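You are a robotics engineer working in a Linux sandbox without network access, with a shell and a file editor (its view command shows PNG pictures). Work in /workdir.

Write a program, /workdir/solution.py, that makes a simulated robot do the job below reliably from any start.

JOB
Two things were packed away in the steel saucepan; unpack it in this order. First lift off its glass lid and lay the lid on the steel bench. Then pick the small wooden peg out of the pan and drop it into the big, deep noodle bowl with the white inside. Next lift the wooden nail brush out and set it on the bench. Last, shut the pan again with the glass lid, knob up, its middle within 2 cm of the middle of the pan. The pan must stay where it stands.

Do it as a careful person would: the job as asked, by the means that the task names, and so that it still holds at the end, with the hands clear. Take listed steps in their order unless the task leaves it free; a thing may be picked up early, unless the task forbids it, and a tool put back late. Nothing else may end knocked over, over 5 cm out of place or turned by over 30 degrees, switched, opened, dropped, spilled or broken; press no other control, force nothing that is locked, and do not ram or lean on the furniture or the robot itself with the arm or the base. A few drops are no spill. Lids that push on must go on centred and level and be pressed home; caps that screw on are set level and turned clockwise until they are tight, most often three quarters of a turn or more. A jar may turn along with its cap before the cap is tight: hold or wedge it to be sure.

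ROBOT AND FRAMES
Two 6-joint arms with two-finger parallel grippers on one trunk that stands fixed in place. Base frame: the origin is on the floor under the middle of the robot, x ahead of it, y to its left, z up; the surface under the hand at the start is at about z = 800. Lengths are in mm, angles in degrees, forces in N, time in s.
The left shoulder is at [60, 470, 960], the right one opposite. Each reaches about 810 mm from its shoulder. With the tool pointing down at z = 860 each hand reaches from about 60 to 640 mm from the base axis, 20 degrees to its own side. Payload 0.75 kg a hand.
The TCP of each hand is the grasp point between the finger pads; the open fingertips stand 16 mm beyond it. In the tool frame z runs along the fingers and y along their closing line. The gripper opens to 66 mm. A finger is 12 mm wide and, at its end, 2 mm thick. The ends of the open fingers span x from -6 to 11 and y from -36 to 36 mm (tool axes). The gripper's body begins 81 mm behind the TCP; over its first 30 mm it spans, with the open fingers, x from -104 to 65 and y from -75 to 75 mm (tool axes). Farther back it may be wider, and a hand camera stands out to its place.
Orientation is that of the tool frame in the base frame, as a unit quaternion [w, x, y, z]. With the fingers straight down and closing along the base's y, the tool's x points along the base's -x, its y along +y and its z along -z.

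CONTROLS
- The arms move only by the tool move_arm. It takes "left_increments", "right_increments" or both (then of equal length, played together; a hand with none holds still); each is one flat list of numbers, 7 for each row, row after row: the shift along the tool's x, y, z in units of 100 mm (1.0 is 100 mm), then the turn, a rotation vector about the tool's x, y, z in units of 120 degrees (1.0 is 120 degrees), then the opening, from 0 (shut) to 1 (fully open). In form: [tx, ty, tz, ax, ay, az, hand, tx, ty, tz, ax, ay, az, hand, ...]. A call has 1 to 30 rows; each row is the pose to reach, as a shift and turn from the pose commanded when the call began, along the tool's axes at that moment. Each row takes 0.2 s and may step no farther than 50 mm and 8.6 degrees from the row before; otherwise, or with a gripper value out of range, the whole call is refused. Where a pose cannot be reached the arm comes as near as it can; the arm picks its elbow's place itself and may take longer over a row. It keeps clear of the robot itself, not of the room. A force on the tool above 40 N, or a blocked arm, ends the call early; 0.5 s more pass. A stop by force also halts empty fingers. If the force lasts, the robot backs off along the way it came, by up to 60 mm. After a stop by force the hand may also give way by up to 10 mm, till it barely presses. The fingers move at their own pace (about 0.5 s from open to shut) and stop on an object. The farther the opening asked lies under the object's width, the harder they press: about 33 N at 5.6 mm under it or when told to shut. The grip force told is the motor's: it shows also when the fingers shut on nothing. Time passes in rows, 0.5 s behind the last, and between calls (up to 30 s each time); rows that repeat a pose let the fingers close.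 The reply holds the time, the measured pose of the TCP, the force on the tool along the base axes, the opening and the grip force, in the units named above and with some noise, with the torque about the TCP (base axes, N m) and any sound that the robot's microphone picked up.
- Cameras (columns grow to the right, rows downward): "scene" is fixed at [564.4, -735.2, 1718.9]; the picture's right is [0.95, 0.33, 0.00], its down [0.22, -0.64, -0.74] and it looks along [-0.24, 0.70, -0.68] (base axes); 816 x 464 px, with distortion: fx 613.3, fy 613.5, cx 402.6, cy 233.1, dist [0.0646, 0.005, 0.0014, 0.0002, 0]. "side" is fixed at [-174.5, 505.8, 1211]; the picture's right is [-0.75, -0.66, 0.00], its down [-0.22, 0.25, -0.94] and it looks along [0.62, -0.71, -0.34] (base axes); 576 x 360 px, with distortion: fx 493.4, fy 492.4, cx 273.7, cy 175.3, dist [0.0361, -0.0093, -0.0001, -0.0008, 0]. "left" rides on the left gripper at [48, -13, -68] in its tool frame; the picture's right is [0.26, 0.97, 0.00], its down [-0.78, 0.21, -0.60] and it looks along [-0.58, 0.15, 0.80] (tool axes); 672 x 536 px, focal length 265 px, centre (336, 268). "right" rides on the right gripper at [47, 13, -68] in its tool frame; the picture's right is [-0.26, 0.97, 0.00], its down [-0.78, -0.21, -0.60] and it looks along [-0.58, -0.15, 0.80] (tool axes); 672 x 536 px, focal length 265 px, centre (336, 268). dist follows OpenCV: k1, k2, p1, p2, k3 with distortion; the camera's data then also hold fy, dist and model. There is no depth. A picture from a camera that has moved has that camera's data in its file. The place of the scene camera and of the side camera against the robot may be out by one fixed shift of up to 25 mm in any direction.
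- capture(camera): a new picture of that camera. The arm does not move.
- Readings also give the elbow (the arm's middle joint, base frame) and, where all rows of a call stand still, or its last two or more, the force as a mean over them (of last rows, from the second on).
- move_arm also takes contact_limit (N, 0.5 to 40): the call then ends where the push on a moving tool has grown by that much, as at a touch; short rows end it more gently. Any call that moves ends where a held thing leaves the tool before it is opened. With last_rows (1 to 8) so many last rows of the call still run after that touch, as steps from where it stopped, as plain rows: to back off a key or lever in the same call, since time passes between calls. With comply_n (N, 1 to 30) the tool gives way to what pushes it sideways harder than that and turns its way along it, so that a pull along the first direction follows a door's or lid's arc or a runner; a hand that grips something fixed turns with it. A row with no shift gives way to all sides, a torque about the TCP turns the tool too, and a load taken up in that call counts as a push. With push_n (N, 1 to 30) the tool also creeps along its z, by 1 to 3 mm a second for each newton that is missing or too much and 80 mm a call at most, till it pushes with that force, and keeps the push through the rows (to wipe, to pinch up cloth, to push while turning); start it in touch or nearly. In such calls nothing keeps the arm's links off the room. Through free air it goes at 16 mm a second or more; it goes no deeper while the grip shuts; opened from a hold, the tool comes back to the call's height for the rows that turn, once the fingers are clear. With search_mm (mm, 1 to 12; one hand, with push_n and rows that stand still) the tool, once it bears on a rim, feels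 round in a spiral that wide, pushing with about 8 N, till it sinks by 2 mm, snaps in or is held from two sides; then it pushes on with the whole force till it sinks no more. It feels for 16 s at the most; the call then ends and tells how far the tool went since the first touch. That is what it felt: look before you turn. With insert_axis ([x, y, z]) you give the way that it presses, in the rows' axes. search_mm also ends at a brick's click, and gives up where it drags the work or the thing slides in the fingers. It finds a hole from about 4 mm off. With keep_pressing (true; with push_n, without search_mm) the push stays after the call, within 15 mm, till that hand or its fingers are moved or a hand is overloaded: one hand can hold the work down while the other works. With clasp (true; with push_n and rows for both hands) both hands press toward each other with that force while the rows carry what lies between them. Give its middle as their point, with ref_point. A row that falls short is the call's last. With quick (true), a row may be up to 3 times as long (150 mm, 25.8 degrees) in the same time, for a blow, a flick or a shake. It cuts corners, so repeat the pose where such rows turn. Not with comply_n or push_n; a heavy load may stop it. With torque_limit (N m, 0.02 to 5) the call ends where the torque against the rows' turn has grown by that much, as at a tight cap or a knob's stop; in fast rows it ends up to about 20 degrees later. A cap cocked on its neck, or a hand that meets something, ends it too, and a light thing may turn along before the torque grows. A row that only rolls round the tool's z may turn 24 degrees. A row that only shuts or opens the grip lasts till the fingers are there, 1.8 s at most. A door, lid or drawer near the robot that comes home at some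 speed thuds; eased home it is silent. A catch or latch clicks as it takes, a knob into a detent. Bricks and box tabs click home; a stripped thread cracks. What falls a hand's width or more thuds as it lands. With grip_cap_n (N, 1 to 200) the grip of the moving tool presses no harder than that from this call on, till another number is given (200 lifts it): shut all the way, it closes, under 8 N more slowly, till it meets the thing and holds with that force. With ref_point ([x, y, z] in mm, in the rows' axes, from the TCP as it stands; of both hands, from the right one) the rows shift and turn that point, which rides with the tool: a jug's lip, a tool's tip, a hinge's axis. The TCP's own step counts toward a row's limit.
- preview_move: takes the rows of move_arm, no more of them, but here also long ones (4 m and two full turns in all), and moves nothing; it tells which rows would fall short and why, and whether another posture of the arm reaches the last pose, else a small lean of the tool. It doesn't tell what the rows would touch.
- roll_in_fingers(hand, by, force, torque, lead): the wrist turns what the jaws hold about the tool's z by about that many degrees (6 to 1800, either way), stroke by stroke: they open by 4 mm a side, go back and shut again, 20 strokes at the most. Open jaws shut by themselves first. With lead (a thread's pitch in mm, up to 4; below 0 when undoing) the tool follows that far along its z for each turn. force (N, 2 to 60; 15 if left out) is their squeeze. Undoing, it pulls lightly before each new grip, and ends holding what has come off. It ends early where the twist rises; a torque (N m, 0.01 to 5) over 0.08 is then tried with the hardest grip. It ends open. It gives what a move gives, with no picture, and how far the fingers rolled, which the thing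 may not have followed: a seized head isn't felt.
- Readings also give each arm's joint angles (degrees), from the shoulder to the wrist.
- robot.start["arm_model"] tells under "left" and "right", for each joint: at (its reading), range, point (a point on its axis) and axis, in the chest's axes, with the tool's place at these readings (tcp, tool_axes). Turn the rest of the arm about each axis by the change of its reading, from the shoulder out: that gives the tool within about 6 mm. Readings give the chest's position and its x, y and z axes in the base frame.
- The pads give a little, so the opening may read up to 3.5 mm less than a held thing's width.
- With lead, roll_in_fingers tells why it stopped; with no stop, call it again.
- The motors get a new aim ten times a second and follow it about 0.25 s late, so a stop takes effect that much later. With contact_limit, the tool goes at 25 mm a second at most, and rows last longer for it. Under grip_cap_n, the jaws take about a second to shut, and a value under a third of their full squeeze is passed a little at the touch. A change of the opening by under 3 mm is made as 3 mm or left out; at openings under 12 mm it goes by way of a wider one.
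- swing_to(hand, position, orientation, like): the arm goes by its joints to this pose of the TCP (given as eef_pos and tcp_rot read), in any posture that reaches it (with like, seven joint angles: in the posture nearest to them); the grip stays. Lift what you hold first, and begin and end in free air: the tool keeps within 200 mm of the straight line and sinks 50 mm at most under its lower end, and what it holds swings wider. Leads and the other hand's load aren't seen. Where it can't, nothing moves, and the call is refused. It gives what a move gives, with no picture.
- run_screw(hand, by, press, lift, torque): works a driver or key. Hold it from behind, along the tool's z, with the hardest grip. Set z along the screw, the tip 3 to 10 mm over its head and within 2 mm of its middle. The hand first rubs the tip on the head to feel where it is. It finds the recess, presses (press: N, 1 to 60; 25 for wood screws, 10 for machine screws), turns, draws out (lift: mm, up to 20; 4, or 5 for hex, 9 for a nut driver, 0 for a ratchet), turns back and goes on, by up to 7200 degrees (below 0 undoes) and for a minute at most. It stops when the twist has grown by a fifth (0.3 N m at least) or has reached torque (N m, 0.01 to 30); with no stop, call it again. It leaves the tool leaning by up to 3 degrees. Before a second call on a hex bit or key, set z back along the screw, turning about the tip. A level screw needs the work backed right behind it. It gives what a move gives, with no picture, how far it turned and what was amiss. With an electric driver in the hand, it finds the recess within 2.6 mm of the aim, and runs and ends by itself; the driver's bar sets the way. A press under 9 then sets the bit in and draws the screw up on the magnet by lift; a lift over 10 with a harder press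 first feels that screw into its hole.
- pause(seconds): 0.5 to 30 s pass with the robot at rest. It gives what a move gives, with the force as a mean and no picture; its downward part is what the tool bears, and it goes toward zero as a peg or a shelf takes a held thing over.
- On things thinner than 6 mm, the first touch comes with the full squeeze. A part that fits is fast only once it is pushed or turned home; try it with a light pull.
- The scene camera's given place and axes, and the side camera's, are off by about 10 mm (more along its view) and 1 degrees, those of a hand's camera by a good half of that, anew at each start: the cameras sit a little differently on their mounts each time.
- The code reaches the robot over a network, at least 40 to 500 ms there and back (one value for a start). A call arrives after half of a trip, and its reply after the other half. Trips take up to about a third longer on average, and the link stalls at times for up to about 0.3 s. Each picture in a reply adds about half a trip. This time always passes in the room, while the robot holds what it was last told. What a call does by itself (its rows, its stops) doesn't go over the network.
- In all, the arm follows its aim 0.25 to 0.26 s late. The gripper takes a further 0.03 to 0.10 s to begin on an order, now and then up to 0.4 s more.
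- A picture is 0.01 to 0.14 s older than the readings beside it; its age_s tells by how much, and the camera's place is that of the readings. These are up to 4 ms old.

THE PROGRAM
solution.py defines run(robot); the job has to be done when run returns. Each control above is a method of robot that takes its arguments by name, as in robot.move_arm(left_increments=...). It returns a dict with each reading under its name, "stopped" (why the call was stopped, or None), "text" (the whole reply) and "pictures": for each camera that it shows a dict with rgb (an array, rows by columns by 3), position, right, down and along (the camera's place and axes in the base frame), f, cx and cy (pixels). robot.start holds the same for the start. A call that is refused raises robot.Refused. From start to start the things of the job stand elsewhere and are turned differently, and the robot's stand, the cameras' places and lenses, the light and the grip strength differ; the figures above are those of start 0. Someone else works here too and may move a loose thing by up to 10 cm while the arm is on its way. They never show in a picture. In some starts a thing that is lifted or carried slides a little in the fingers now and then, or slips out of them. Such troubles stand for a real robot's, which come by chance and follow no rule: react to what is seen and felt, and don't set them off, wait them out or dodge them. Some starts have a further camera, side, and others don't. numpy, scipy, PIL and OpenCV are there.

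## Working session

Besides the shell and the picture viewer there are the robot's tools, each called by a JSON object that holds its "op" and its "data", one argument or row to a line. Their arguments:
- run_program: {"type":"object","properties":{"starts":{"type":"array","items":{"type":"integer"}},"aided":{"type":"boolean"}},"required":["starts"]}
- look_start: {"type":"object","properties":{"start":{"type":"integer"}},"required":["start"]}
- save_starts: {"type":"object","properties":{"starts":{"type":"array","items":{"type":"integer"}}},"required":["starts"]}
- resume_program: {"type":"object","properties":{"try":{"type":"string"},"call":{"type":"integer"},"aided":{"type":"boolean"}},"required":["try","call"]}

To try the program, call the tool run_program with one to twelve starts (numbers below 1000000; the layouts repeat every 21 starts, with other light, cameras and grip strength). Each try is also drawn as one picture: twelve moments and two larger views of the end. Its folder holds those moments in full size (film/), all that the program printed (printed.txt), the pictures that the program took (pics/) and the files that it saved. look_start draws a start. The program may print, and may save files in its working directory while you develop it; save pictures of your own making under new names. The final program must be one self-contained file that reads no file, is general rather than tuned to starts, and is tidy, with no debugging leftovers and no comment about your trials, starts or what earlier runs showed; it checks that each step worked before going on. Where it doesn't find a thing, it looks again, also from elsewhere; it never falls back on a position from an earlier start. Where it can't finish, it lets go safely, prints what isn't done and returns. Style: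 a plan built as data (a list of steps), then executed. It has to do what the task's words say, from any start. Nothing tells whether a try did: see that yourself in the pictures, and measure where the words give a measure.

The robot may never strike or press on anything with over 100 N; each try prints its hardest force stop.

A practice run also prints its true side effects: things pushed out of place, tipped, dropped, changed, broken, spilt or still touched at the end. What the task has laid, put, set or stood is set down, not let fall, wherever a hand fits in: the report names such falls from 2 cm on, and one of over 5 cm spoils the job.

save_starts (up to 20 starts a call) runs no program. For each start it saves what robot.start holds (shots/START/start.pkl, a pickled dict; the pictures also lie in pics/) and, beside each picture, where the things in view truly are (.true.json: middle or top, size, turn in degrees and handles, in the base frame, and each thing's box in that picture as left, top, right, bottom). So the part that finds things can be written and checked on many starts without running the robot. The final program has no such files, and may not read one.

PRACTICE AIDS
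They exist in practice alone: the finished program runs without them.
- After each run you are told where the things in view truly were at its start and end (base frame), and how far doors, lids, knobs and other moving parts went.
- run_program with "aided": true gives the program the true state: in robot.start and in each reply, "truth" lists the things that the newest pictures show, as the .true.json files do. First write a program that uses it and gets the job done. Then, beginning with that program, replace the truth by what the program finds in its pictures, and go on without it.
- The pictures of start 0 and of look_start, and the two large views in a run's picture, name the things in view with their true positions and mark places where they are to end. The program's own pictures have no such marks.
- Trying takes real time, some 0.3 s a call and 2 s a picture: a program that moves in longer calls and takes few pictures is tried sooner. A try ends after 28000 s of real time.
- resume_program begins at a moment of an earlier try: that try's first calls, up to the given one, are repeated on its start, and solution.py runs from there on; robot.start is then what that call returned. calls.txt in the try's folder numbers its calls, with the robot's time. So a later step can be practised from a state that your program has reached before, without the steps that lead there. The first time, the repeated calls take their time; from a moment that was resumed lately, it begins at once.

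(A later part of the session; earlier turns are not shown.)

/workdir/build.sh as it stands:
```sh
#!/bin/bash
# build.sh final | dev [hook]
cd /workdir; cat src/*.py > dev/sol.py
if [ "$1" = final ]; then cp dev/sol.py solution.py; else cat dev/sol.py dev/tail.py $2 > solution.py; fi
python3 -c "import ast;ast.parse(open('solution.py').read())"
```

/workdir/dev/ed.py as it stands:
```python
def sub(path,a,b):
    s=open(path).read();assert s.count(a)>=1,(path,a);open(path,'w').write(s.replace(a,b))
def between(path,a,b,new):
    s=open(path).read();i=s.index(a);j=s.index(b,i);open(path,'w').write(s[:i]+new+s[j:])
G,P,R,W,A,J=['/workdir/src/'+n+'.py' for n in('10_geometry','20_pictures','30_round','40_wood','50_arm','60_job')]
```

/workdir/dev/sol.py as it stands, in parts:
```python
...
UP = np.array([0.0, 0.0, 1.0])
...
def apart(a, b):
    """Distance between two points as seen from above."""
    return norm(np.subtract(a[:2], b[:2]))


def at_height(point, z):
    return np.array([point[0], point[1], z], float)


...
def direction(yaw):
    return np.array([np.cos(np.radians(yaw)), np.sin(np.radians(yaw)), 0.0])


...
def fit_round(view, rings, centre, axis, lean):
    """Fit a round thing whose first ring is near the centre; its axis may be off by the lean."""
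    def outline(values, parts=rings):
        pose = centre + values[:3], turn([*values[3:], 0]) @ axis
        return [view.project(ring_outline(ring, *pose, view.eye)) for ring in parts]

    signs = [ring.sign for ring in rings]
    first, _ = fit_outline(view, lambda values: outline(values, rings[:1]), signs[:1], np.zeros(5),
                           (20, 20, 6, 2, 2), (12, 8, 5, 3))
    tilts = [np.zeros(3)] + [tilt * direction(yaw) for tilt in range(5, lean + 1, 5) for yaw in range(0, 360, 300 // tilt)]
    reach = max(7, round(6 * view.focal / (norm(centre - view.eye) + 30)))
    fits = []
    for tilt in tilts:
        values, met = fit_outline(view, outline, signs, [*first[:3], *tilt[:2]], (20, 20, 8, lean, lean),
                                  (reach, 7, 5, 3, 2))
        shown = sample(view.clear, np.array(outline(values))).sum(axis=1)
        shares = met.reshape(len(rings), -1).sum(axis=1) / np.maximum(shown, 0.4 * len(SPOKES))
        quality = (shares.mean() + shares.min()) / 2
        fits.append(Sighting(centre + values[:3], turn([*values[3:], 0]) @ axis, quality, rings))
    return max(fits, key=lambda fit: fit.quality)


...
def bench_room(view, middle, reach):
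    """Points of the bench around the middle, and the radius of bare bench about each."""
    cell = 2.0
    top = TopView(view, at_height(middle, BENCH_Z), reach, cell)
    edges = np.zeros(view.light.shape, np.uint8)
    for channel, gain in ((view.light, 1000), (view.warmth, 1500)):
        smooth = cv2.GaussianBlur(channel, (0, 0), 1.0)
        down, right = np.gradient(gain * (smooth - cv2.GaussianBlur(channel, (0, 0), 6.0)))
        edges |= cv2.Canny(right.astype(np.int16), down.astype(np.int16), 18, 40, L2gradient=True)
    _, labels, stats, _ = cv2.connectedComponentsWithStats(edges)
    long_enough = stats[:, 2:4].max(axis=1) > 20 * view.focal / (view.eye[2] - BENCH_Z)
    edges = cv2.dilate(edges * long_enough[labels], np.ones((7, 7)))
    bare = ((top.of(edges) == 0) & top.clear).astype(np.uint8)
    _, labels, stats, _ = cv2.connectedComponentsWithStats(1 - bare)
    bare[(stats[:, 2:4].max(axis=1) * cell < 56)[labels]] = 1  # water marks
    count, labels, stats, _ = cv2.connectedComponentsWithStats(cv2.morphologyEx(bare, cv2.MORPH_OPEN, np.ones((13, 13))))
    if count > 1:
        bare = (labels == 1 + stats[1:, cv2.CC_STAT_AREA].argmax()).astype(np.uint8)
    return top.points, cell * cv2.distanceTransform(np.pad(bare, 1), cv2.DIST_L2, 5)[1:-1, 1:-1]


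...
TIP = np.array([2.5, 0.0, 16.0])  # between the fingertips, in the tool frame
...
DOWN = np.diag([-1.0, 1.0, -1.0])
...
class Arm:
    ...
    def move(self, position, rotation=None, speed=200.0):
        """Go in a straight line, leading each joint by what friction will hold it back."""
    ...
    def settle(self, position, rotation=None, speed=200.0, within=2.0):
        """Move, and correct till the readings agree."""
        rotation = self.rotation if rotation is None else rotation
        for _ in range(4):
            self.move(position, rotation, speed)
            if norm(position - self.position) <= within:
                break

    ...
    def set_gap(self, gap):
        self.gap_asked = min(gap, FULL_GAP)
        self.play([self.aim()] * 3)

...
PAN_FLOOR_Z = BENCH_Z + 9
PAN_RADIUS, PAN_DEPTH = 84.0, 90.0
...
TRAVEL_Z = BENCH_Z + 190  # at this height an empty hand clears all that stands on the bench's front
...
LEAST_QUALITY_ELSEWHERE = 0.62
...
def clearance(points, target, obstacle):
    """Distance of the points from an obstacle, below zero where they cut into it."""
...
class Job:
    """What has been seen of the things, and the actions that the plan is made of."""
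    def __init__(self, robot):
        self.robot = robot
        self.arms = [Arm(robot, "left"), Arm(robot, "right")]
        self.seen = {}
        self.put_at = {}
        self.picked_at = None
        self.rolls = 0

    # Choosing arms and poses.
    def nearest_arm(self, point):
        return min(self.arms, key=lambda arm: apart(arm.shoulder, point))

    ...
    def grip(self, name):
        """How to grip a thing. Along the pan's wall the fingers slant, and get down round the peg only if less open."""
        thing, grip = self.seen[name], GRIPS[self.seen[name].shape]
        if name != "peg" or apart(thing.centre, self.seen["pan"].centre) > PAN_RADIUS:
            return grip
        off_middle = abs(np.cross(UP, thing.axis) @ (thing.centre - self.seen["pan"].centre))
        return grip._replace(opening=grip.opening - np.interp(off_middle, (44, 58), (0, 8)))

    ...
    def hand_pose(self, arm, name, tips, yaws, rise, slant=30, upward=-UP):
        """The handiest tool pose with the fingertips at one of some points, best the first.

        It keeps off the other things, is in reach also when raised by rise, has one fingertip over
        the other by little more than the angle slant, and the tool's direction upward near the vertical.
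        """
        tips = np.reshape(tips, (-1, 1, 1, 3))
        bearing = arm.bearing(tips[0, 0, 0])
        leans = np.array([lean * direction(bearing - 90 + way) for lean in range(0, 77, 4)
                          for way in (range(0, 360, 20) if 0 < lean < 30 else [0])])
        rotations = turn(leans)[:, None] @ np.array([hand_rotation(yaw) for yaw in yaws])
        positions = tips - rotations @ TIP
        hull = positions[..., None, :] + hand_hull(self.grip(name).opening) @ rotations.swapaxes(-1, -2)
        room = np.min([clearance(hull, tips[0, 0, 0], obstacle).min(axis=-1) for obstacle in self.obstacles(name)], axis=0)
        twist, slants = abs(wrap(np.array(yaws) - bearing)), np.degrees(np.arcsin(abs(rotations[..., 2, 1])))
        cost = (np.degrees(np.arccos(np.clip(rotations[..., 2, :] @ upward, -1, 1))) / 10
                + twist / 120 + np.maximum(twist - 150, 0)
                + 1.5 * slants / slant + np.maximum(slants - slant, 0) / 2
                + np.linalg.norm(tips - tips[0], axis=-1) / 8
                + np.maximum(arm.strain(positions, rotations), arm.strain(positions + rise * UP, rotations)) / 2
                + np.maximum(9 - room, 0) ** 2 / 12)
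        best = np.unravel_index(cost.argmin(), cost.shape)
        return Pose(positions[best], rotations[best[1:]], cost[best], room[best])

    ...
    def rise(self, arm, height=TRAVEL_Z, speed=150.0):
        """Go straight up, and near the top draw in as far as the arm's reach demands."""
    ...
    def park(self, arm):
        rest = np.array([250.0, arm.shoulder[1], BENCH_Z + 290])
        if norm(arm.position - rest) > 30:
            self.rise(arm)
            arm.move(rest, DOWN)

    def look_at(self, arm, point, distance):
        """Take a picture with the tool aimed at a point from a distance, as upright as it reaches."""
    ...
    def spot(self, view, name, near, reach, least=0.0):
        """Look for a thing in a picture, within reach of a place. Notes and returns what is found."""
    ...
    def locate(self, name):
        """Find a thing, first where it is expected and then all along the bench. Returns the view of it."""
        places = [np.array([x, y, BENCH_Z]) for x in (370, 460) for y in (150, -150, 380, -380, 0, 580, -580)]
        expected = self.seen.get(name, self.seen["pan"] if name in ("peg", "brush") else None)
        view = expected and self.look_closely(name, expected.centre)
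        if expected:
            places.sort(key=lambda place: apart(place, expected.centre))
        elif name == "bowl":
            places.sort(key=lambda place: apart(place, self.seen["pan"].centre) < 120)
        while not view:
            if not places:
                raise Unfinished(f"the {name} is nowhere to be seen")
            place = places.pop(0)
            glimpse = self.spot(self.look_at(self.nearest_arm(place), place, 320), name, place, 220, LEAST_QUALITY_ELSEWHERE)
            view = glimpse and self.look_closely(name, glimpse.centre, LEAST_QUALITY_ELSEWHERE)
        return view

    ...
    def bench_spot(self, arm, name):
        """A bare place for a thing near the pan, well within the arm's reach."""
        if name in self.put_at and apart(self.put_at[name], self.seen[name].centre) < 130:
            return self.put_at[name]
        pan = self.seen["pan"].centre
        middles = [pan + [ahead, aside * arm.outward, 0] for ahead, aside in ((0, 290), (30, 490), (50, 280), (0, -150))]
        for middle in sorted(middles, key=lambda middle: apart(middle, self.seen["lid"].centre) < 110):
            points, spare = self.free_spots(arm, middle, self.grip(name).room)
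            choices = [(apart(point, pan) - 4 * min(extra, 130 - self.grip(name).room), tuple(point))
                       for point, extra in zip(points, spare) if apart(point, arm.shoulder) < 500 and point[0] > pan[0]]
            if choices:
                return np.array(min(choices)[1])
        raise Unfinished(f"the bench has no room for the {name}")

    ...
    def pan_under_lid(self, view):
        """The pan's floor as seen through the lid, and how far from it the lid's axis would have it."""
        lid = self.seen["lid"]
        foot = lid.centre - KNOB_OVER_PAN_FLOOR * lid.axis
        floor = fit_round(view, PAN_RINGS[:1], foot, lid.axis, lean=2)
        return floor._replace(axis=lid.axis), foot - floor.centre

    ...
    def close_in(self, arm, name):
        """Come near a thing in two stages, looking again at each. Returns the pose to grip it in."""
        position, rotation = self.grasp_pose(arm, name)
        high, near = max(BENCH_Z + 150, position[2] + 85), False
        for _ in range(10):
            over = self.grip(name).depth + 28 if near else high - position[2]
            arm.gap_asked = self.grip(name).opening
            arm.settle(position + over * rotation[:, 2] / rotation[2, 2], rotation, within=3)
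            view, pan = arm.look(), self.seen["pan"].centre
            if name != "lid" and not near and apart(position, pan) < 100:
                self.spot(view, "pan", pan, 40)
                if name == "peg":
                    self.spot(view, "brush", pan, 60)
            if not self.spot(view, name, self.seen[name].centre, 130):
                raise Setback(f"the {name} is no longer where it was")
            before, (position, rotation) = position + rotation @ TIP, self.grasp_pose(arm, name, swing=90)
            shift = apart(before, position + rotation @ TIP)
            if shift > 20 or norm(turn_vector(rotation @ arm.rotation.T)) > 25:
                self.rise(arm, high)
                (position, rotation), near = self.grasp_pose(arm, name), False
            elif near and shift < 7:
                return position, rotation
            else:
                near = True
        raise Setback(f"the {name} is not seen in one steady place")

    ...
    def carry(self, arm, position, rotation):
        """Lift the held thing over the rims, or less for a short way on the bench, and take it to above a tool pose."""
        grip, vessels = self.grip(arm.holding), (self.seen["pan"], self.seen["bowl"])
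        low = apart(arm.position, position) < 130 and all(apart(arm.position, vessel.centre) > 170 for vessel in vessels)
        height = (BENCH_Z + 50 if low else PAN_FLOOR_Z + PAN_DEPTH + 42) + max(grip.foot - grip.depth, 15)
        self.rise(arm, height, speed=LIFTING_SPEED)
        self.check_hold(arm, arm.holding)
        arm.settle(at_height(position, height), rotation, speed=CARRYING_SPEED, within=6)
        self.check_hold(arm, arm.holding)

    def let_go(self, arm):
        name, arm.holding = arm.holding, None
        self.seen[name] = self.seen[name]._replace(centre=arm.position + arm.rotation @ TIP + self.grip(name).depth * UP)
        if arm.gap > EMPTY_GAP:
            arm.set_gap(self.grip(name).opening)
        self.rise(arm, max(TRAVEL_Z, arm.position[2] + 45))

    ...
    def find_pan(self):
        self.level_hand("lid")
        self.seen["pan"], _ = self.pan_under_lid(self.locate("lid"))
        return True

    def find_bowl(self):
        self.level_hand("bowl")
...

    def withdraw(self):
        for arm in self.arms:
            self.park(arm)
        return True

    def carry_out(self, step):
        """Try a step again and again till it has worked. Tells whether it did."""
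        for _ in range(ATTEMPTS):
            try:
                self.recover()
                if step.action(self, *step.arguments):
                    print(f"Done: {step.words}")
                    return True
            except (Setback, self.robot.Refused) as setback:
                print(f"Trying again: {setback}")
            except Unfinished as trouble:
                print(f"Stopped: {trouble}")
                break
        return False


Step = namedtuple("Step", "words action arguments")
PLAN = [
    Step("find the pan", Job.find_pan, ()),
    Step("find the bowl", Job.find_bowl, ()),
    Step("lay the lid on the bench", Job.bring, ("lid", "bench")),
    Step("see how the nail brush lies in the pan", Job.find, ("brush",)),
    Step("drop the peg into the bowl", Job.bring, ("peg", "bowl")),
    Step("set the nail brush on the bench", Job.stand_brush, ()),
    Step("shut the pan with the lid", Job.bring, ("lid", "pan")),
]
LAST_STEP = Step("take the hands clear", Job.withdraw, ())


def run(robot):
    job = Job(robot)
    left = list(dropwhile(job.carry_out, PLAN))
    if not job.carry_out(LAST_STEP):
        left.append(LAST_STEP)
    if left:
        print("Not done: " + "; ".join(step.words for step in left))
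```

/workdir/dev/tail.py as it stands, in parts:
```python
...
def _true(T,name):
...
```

```bash
cd /workdir && python3 - <<'E'
import sys;sys.path.insert(0,'dev')
from ed import *
sub(R,"""    tilts = [np.zeros(3)] + [tilt * direction(yaw) for tilt in range(5, lean + 1, 5) for yaw in range(0, 360, 300 // tilt)]
""","""    tilts = [np.zeros(3)] + [tilt * direction(yaw) for tilt in range(5, lean + 1, 5)
                             for yaw in range(0, 360, 300 // tilt)]
""")
sub(W,"""    count, labels, stats, _ = cv2.connectedComponentsWithStats(cv2.morphologyEx(bare, cv2.MORPH_OPEN, np.ones((13, 13))))
""","""    wide = cv2.morphologyEx(bare, cv2.MORPH_OPEN, np.ones((13, 13)))
    count, labels, stats, _ = cv2.connectedComponentsWithStats(wide)
""")
sub(J,"""        bearing = arm.bearing(tips[0, 0, 0])
""","""        target = tips[0, 0, 0]
        bearing = arm.bearing(target)
""")
sub(J,"clearance(hull, tips[0, 0, 0], obstacle)","clearance(hull, target, obstacle)")
sub(J,"""            glimpse = self.spot(self.look_at(self.nearest_arm(place), place, 320), name, place, 220, LEAST_QUALITY_ELSEWHERE)
""","""            overview = self.look_at(self.nearest_arm(place), place, 320)
            glimpse = self.spot(overview, name, place, 220, LEAST_QUALITY_ELSEWHERE)
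""")
sub(J,"""        middles = [pan + [ahead, aside * arm.outward, 0] for ahead, aside in ((0, 290), (30, 490), (50, 280), (0, -150))]
""","""        middles = [pan + [ahead, aside * arm.outward, 0]
                   for ahead, aside in ((0, 290), (30, 490), (50, 280), (0, -150))]
""")
sub(J,"""        grip, vessels = self.grip(arm.holding), (self.seen["pan"], self.seen["bowl"])
        low = apart(arm.position, position) < 130 and all(apart(arm.position, vessel.centre) > 170 for vessel in vessels)
""","""        grip, vessels = self.grip(arm.holding), (self.seen["pan"].centre, self.seen["bowl"].centre)
        low = apart(arm.position, position) < 130 and all(apart(arm.position, vessel) > 170 for vessel in vessels)
""")
sub(J,"""        self.seen[name] = self.seen[name]._replace(centre=arm.position + arm.rotation @ TIP + self.grip(name).depth * UP)
""","""        tips = arm.position + arm.rotation @ TIP
        self.seen[name] = self.seen[name]._replace(centre=tips + self.grip(name).depth * UP)
""")
sub(J,"""                self.spot(view, "pan", pan, 40)
                if name == "peg":
                    self.spot(view, "brush", pan, 60)
""","""                self.spot(view, "pan", pan, 130)
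                if name == "peg":
                    self.spot(view, "brush", self.seen["pan"].centre, 60)
""")
sub(J,"""        self.seen["pan"], _ = self.pan_under_lid(self.locate("lid"))
        return True
""","""        self.seen["pan"], _ = self.pan_under_lid(self.locate("lid"))
        self.pan_stood_at = self.seen["pan"].centre
        return self.seen["lid"].centre[2] > PAN_FLOOR_Z + PAN_DEPTH
""")
sub(J,"""        self.picked_at = None
""","""        self.picked_at = None
        self.pan_stood_at = None
""")
sub(J,"""    def withdraw(self):
        for arm in self.arms:
            self.park(arm)
        return True
""","""    def pan_has_stayed(self):
        return apart(self.seen["pan"].centre, self.pan_stood_at) < 20

    def withdraw(self):
        for arm in self.arms:
            self.park(arm)
        return all(arm.position[2] > TRAVEL_Z for arm in self.arms)
""")
sub(J,"""    Step("see how the nail brush lies in the pan", Job.find, ("brush",)),
""","""    Step("look into the open pan", Job.find, ("pan",)),
    Step("see how the nail brush lies in it", Job.find, ("brush",)),
""")
sub(J,"""    Step("shut the pan with the lid", Job.bring, ("lid", "pan")),
""","""    Step("shut the pan with the lid", Job.bring, ("lid", "pan")),
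    Step("leave the pan where it stood", Job.pan_has_stayed, ()),
""")
sub(J,"""            except Unfinished as trouble:
""","""            except Exception as trouble:  # Unfinished, or anything unforeseen: the hands must still let go
""")
sub(J,"""def run(robot):
    job = Job(robot)
""","""def run(robot):
    \"\"\"Carry out the plan up to the first step that fails, then empty the hands and take them clear.\"\"\"
    job = Job(robot)
""")
E
./build.sh final; awk 'length>120{print FILENAME":"FNR": "length}' src/*.py; cat dev/h_wall.py
```

```text
def _hook(spy,wrapm):
    rng=np.random.default_rng(int(abs(np.sum(spy.start['left_eef_pos'])*10+np.sum(spy.start['left_ft_force'])*1000))+_SEED)
    def tr(n): t=spy.T[_NAMES[n]];return '%s y%.0f t%.0f'%((_true(spy.T,n)-_true(spy.T,'pan')).astype(int),t['yaw'],t['tilt'])
    def exp(job):
        arm=job.arms[0];name=_NAME
        for k in range(_N):
            try:
                job.recover();job.locate(name);p0=_true(spy.T,'pan');s=tr(name);n0=len(spy.log)-1;r=apart(_true(spy.T,name),p0)
                ok='FAIL'
                try:
                    up=job.pick(arm,name);sl=np.degrees(np.arcsin(arm.rotation[2,1]));job.rise(arm,950,speed=40);job.check_hold(arm,name);ok='ok sl%.0f'%sl
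                finally: print('The #%d'%n0,s,'r%.0f'%r,ok,'g%.1f'%arm.gap,'pan %.0f'%apart(p0,_true(spy.T,'pan')))
                pan=job.seen['pan'].centre;best=None
                for i in range(200):
                    a=rng.uniform(0,360);tip=pan+rng.uniform(*_R)*direction(a)+_H*UP;y=a+90+rng.normal()*15
                    if name=='peg' and min(apart(tip+q*direction(y),o.top) for o in job.obstacles('peg') if o.radius==17 for q in(-36,-18,0,18,36))<28: continue
                    if max(apart(tip+q*direction(y),pan) for q in(-_L,_L))>_M: continue
                    P=job.hand_pose(arm,name,tip,(y,y+180),110)
                    if P.room>5: best=P;break
                if best is None: best=job.hand_pose(arm,name,job.picked_at[0]+_H/2*UP,(hand_yaw(arm.rotation),),110)
                job.carry(arm,*best[:2]);arm.settle(*best[:2],speed=80);job.let_go(arm)
            except Setback as e: print('Trying',str(e)[:50])
        return True
    PLAN[:]=PLAN[:4 if _NAME=='peg' else 5]+[Step('x',exp,())]
```

```bash
cd /workdir && python3 - <<'E'
import sys;sys.path.insert(0,'dev')
from ed import *
sub(J,"""        return apart(self.seen["pan"].centre, self.pan_stood_at) < 20
""","""        floor, _ = self.pan_under_lid(self.locate("lid"))
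        return apart(floor.centre, self.pan_stood_at) < 20
""")
E
sed -i 's/PLAN\[:4 if _NAME==.peg. else 5\]/PLAN[:5 if _NAME=="peg" else 6]/' dev/h_wall.py
cat > dev/h_pan.py <<'E'

def _hook(spy,wrapm):
    def push(job):
        arm=job.arms[0];p=job.seen['pan'].centre;p0=_true(spy.T,'pan')
        job.rise(arm);arm.set_gap(0)
        arm.settle(at_height(p+[-10,105,0],TRAVEL_Z),DOWN);arm.settle(p+[-10,105,85],DOWN,speed=60)
        arm.move(p+[-10,35,85],DOWN,speed=20);arm.move(p+[-10,50,85],DOWN,speed=20);job.rise(arm)
        print('The pan pushed',_true(spy.T,'pan')-p0,spy.T['saucepan']['yaw'],spy.T['saucepan']['tilt'])
        return True
    PLAN.insert(3,Step('x',push,()))
E
./build.sh dev dev/h_pan.py
```

```text
(no output)
```

{"op": "run_program", "data": {
  "starts": [142,149],
  "aided": true
}}

```text
start 142: the program ran to its end; ended at 388 s after 208 calls; force stops 0; side effects: saucepan was pushed out of place; picture: runs/030_start142/film.png
truly, at the start (base frame, mm): saucepan lid middle [323.0, 200.0, 920.0], turned 0.0 degrees; steel bench top [420.0, 0.0, 800.0], turned -90.0 degrees; bag peg middle [300.0, 204.0, 813.0], turned -90.0 degrees; noodle bowl middle [366.0, -20.0, 842.0], turned 1.0 degrees; nail brush middle [351.0, 200.0, 828.0], turned -90.0 degrees; saucepan middle [409.0, 200.0, 858.0], turned 0.0 degrees; bag peg's sprung half middle [305.0, 196.0, 813.0], turned to -0.0 degrees (shut 0.0, open 15.0); teapot lid middle [570.0, -8.0, 903.0], turned 80.0 degrees; mug middle [550.0, 325.0, 847.0], turned -70.0 degrees; handleless tea cup middle [535.0, 115.0, 839.0], turned -90.0 degrees; teapot middle [570.0, -10.0, 847.0], turned 80.0 degrees; tumbler middle [550.0, 200.0, 846.0], turned -90.0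 degrees; mug middle [610.0, 440.0, 847.0], turned -120.0 degrees; toaster cancel button middle [650.0, 270.0, 838.0], slid to -0.0 (shut 0.0, open 2.0); toaster browning dial middle [647.0, 210.0, 838.0], turned to 100.0 degrees (shut 0.0, open 250.0)
truly, at the end (base frame, mm): saucepan lid middle [325.0, 148.0, 915.0], turned 2.0 degrees; steel bench top [420.0, 0.0, 800.0], turned -90.0 degrees; bag peg middle [365.0, -32.0, 819.0], turned 27.0 degrees; noodle bowl middle [368.0, -26.0, 842.0], turned 0.0 degrees; nail brush middle [349.0, 699.0, 817.0], turned 40.0 degrees; saucepan middle [407.0, 140.0, 849.0], turned -5.0 degrees; slice of bread middle [379.0, -530.0, 813.0]; bread plate middle [380.0, -530.0, 808.0], turned -90.0 degrees; mug middle [550.0, 325.0, 847.0], turned -70.0 degrees; microwave door middle [628.0, -604.0, 941.0], turned to 0.0 degrees (shut 0.0, open 100.0); dish cloth middle [392.0, -772.0, 801.0], its own corners [[265.0, -642.0, 802.0], [261.0, -889.0, 801.0], [510.0, -896.0, 801.0], [515.0, -649.0, 802.0]], 100% lying open; mug middle [610.0, 440.0, 847.0], turned -120.0 degrees
truly, parts that move: bag peg's sprung half turns from 0 (shut) to 15 (open) degrees: -0 at the start, -0 to -0 on the way, -0 at the end; toaster cancel button slides from 0 (shut) to 2 (open) mm: -0 at the start, -0 to -0 on the way, -0 at the end; toaster browning dial turns from 0 (shut) to 250 (open) degrees: 100 at the start, 100 to 100 on the way, 100 at the end; microwave door turns from 0 (shut) to 100 (open) degrees: 0 at the start, 0 to 0 on the way, 0 at the end; rice cooker heat dial turns from 210 (shut) to 0 (open) degrees: 210 at the start, 210 to 210 on the way, 210 at the end; kettle switch turns from 0 (shut) to 14 (open) degrees: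 0 at the start, 0 to 0 on the way, 0 at the end
The pan pushed [ -1.7  -53.06   0.  ] -5.0 0
Not done: leave the pan where it stood

start 149: the program ran to its end; ended at 471 s after 251 calls; force stops 0; side effects: saucepan was pushed out of place; picture: runs/030_start149/film.png
truly, at the start (base frame, mm): saucepan lid middle [323.0, 150.0, 920.0], turned 0.0 degrees; steel bench top [420.0, -50.0, 800.0], turned -90.0 degrees; bag peg middle [300.0, 154.0, 813.0], turned -90.0 degrees; noodle bowl middle [328.0, -165.0, 842.0], turned 7.0 degrees; nail brush middle [351.0, 150.0, 828.0], turned -90.0 degrees; saucepan middle [409.0, 150.0, 858.0], turned 0.0 degrees; bag peg's sprung half middle [305.0, 146.0, 813.0], turned to -0.0 degrees (shut 0.0, open 15.0); teapot lid middle [570.0, -58.0, 903.0], turned 80.0 degrees; tumbler middle [550.0, 150.0, 846.0], turned -90.0 degrees; handleless tea cup middle [535.0, 65.0, 839.0], turned -90.0 degrees; mug middle [550.0, 275.0, 847.0], turned -70.0 degrees; teapot middle [570.0, -60.0, 847.0], turned 80.0 degrees; toaster browning dial middle [647.0, 160.0, 838.0], turned to 100.0 degrees (shut 0.0, open 250.0); toaster cancel button middle [650.0, 220.0, 838.0], slid to -0.0 (shut 0.0, open 2.0); mug middle [610.0, 390.0, 847.0], turned -120.0 degrees
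truly, at the end (base frame, mm): saucepan lid middle [332.0, 92.0, 916.0], turned 1.0 degrees; steel bench top [420.0, -50.0, 800.0], turned -90.0 degrees; bag peg middle [326.0, -170.0, 819.0], turned 28.0 degrees; noodle bowl middle [328.0, -165.0, 842.0], turned 7.0 degrees; nail brush middle [374.0, 630.0, 817.0], turned 44.0 degrees; saucepan middle [414.0, 87.0, 849.0], turned -4.0 degrees; slice of bread middle [379.0, -580.0, 813.0]; bread plate middle [380.0, -580.0, 808.0], turned -90.0 degrees; bag peg's sprung half middle [331.0, -162.0, 818.0], turned to -0.0 degrees (shut 0.0, open 15.0); mug middle [550.0, 275.0, 847.0], turned -70.0 degrees
truly, parts that move: bag peg's sprung half turns from 0 (shut) to 15 (open) degrees: -0 at the start, -0 to -0 on the way, -0 at the end; toaster browning dial turns from 0 (shut) to 250 (open) degrees: 100 at the start, 100 to 100 on the way, 100 at the end; toaster cancel button slides from 0 (shut) to 2 (open) mm: -0 at the start, -0 to -0 on the way, -0 at the end; microwave door turns from 0 (shut) to 100 (open) degrees: 0 at the start, 0 to 0 on the way, 0 at the end; rice cooker heat dial turns from 210 (shut) to 0 (open) degrees: 210 at the start, 210 to 210 on the way, 210 at the end; kitchen scale tare button slides from 0 (shut) to 2 (open) mm: -0 at the start, -0 to -0 on the way, -0 at the end; top bench unit drawer slides from 0 (shut) to 605 (open) mm: 0 at the start, 0 to 0 on the way, 0 at the end; kettle switch turns from 0 (shut) to 14 (open) degrees: 0 at the start, 0 to 0 on the way, 0 at the end
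The pan pushed [  5.19 -57.45   0.  ] -4.0 0
Trying again: stopped in row 13 (left hand): the held thing left the tool; the commanded pose is now the measu
Not done: leave the pan where it stood
```

```bash
cd /workdir && ./build.sh final && grep -n -i "truth\|pickle\|open(\|_hook\|Spy" solution.py; wc -l solution.py; tail -62 solution.py
```

```text
1250 solution.py
        put = {"bench": self.put_on_bench, "bowl": self.put_in_bowl, "pan": self.put_on_pan}[goal]
        self.locate(name)
        put(self.nearest_arm(self.seen[name].centre), name)
        return self.place_of(name) == goal

    def stand_brush(self):
        if not self.bring("brush", "bench"):
            return False
        if self.seen["brush"].shape != UPRIGHT:
            print("The nail brush is on the bench, but not on its bristles")
            return self.rolls >= MOST_ROLLS
        return True

    def pan_has_stayed(self):
        floor, _ = self.pan_under_lid(self.locate("lid"))
        return apart(floor.centre, self.pan_stood_at) < 20

    def withdraw(self):
        for arm in self.arms:
            self.park(arm)
        return all(arm.position[2] > TRAVEL_Z for arm in self.arms)

    def carry_out(self, step):
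        """Try a step again and again till it has worked. Tells whether it did."""
        for _ in range(ATTEMPTS):
            try:
                self.recover()
                if step.action(self, *step.arguments):
                    print(f"Done: {step.words}")
                    return True
            except (Setback, self.robot.Refused) as setback:
                print(f"Trying again: {setback}")
            except Exception as trouble:  # Unfinished, or anything unforeseen: the hands must still let go
                print(f"Stopped: {trouble}")
                break
        return False


Step = namedtuple("Step", "words action arguments")

PLAN = [
    Step("find the pan", Job.find_pan, ()),
    Step("find the bowl", Job.find_bowl, ()),
    Step("lay the lid on the bench", Job.bring, ("lid", "bench")),
    Step("look into the open pan", Job.find, ("pan",)),
    Step("see how the nail brush lies in it", Job.find, ("brush",)),
    Step("drop the peg into the bowl", Job.bring, ("peg", "bowl")),
    Step("set the nail brush on the bench", Job.stand_brush, ()),
    Step("shut the pan with the lid", Job.bring, ("lid", "pan")),
    Step("leave the pan where it stood", Job.pan_has_stayed, ()),
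]
LAST_STEP = Step("take the hands clear", Job.withdraw, ())


def run(robot):
    """Carry out the plan up to the first step that fails, then empty the hands and take them clear."""
    job = Job(robot)
    left = list(dropwhile(job.carry_out, PLAN))
    if not job.carry_out(LAST_STEP):
        left.append(LAST_STEP)
    if left:
        print("Not done: " + "; ".join(step.words for step in left))
```

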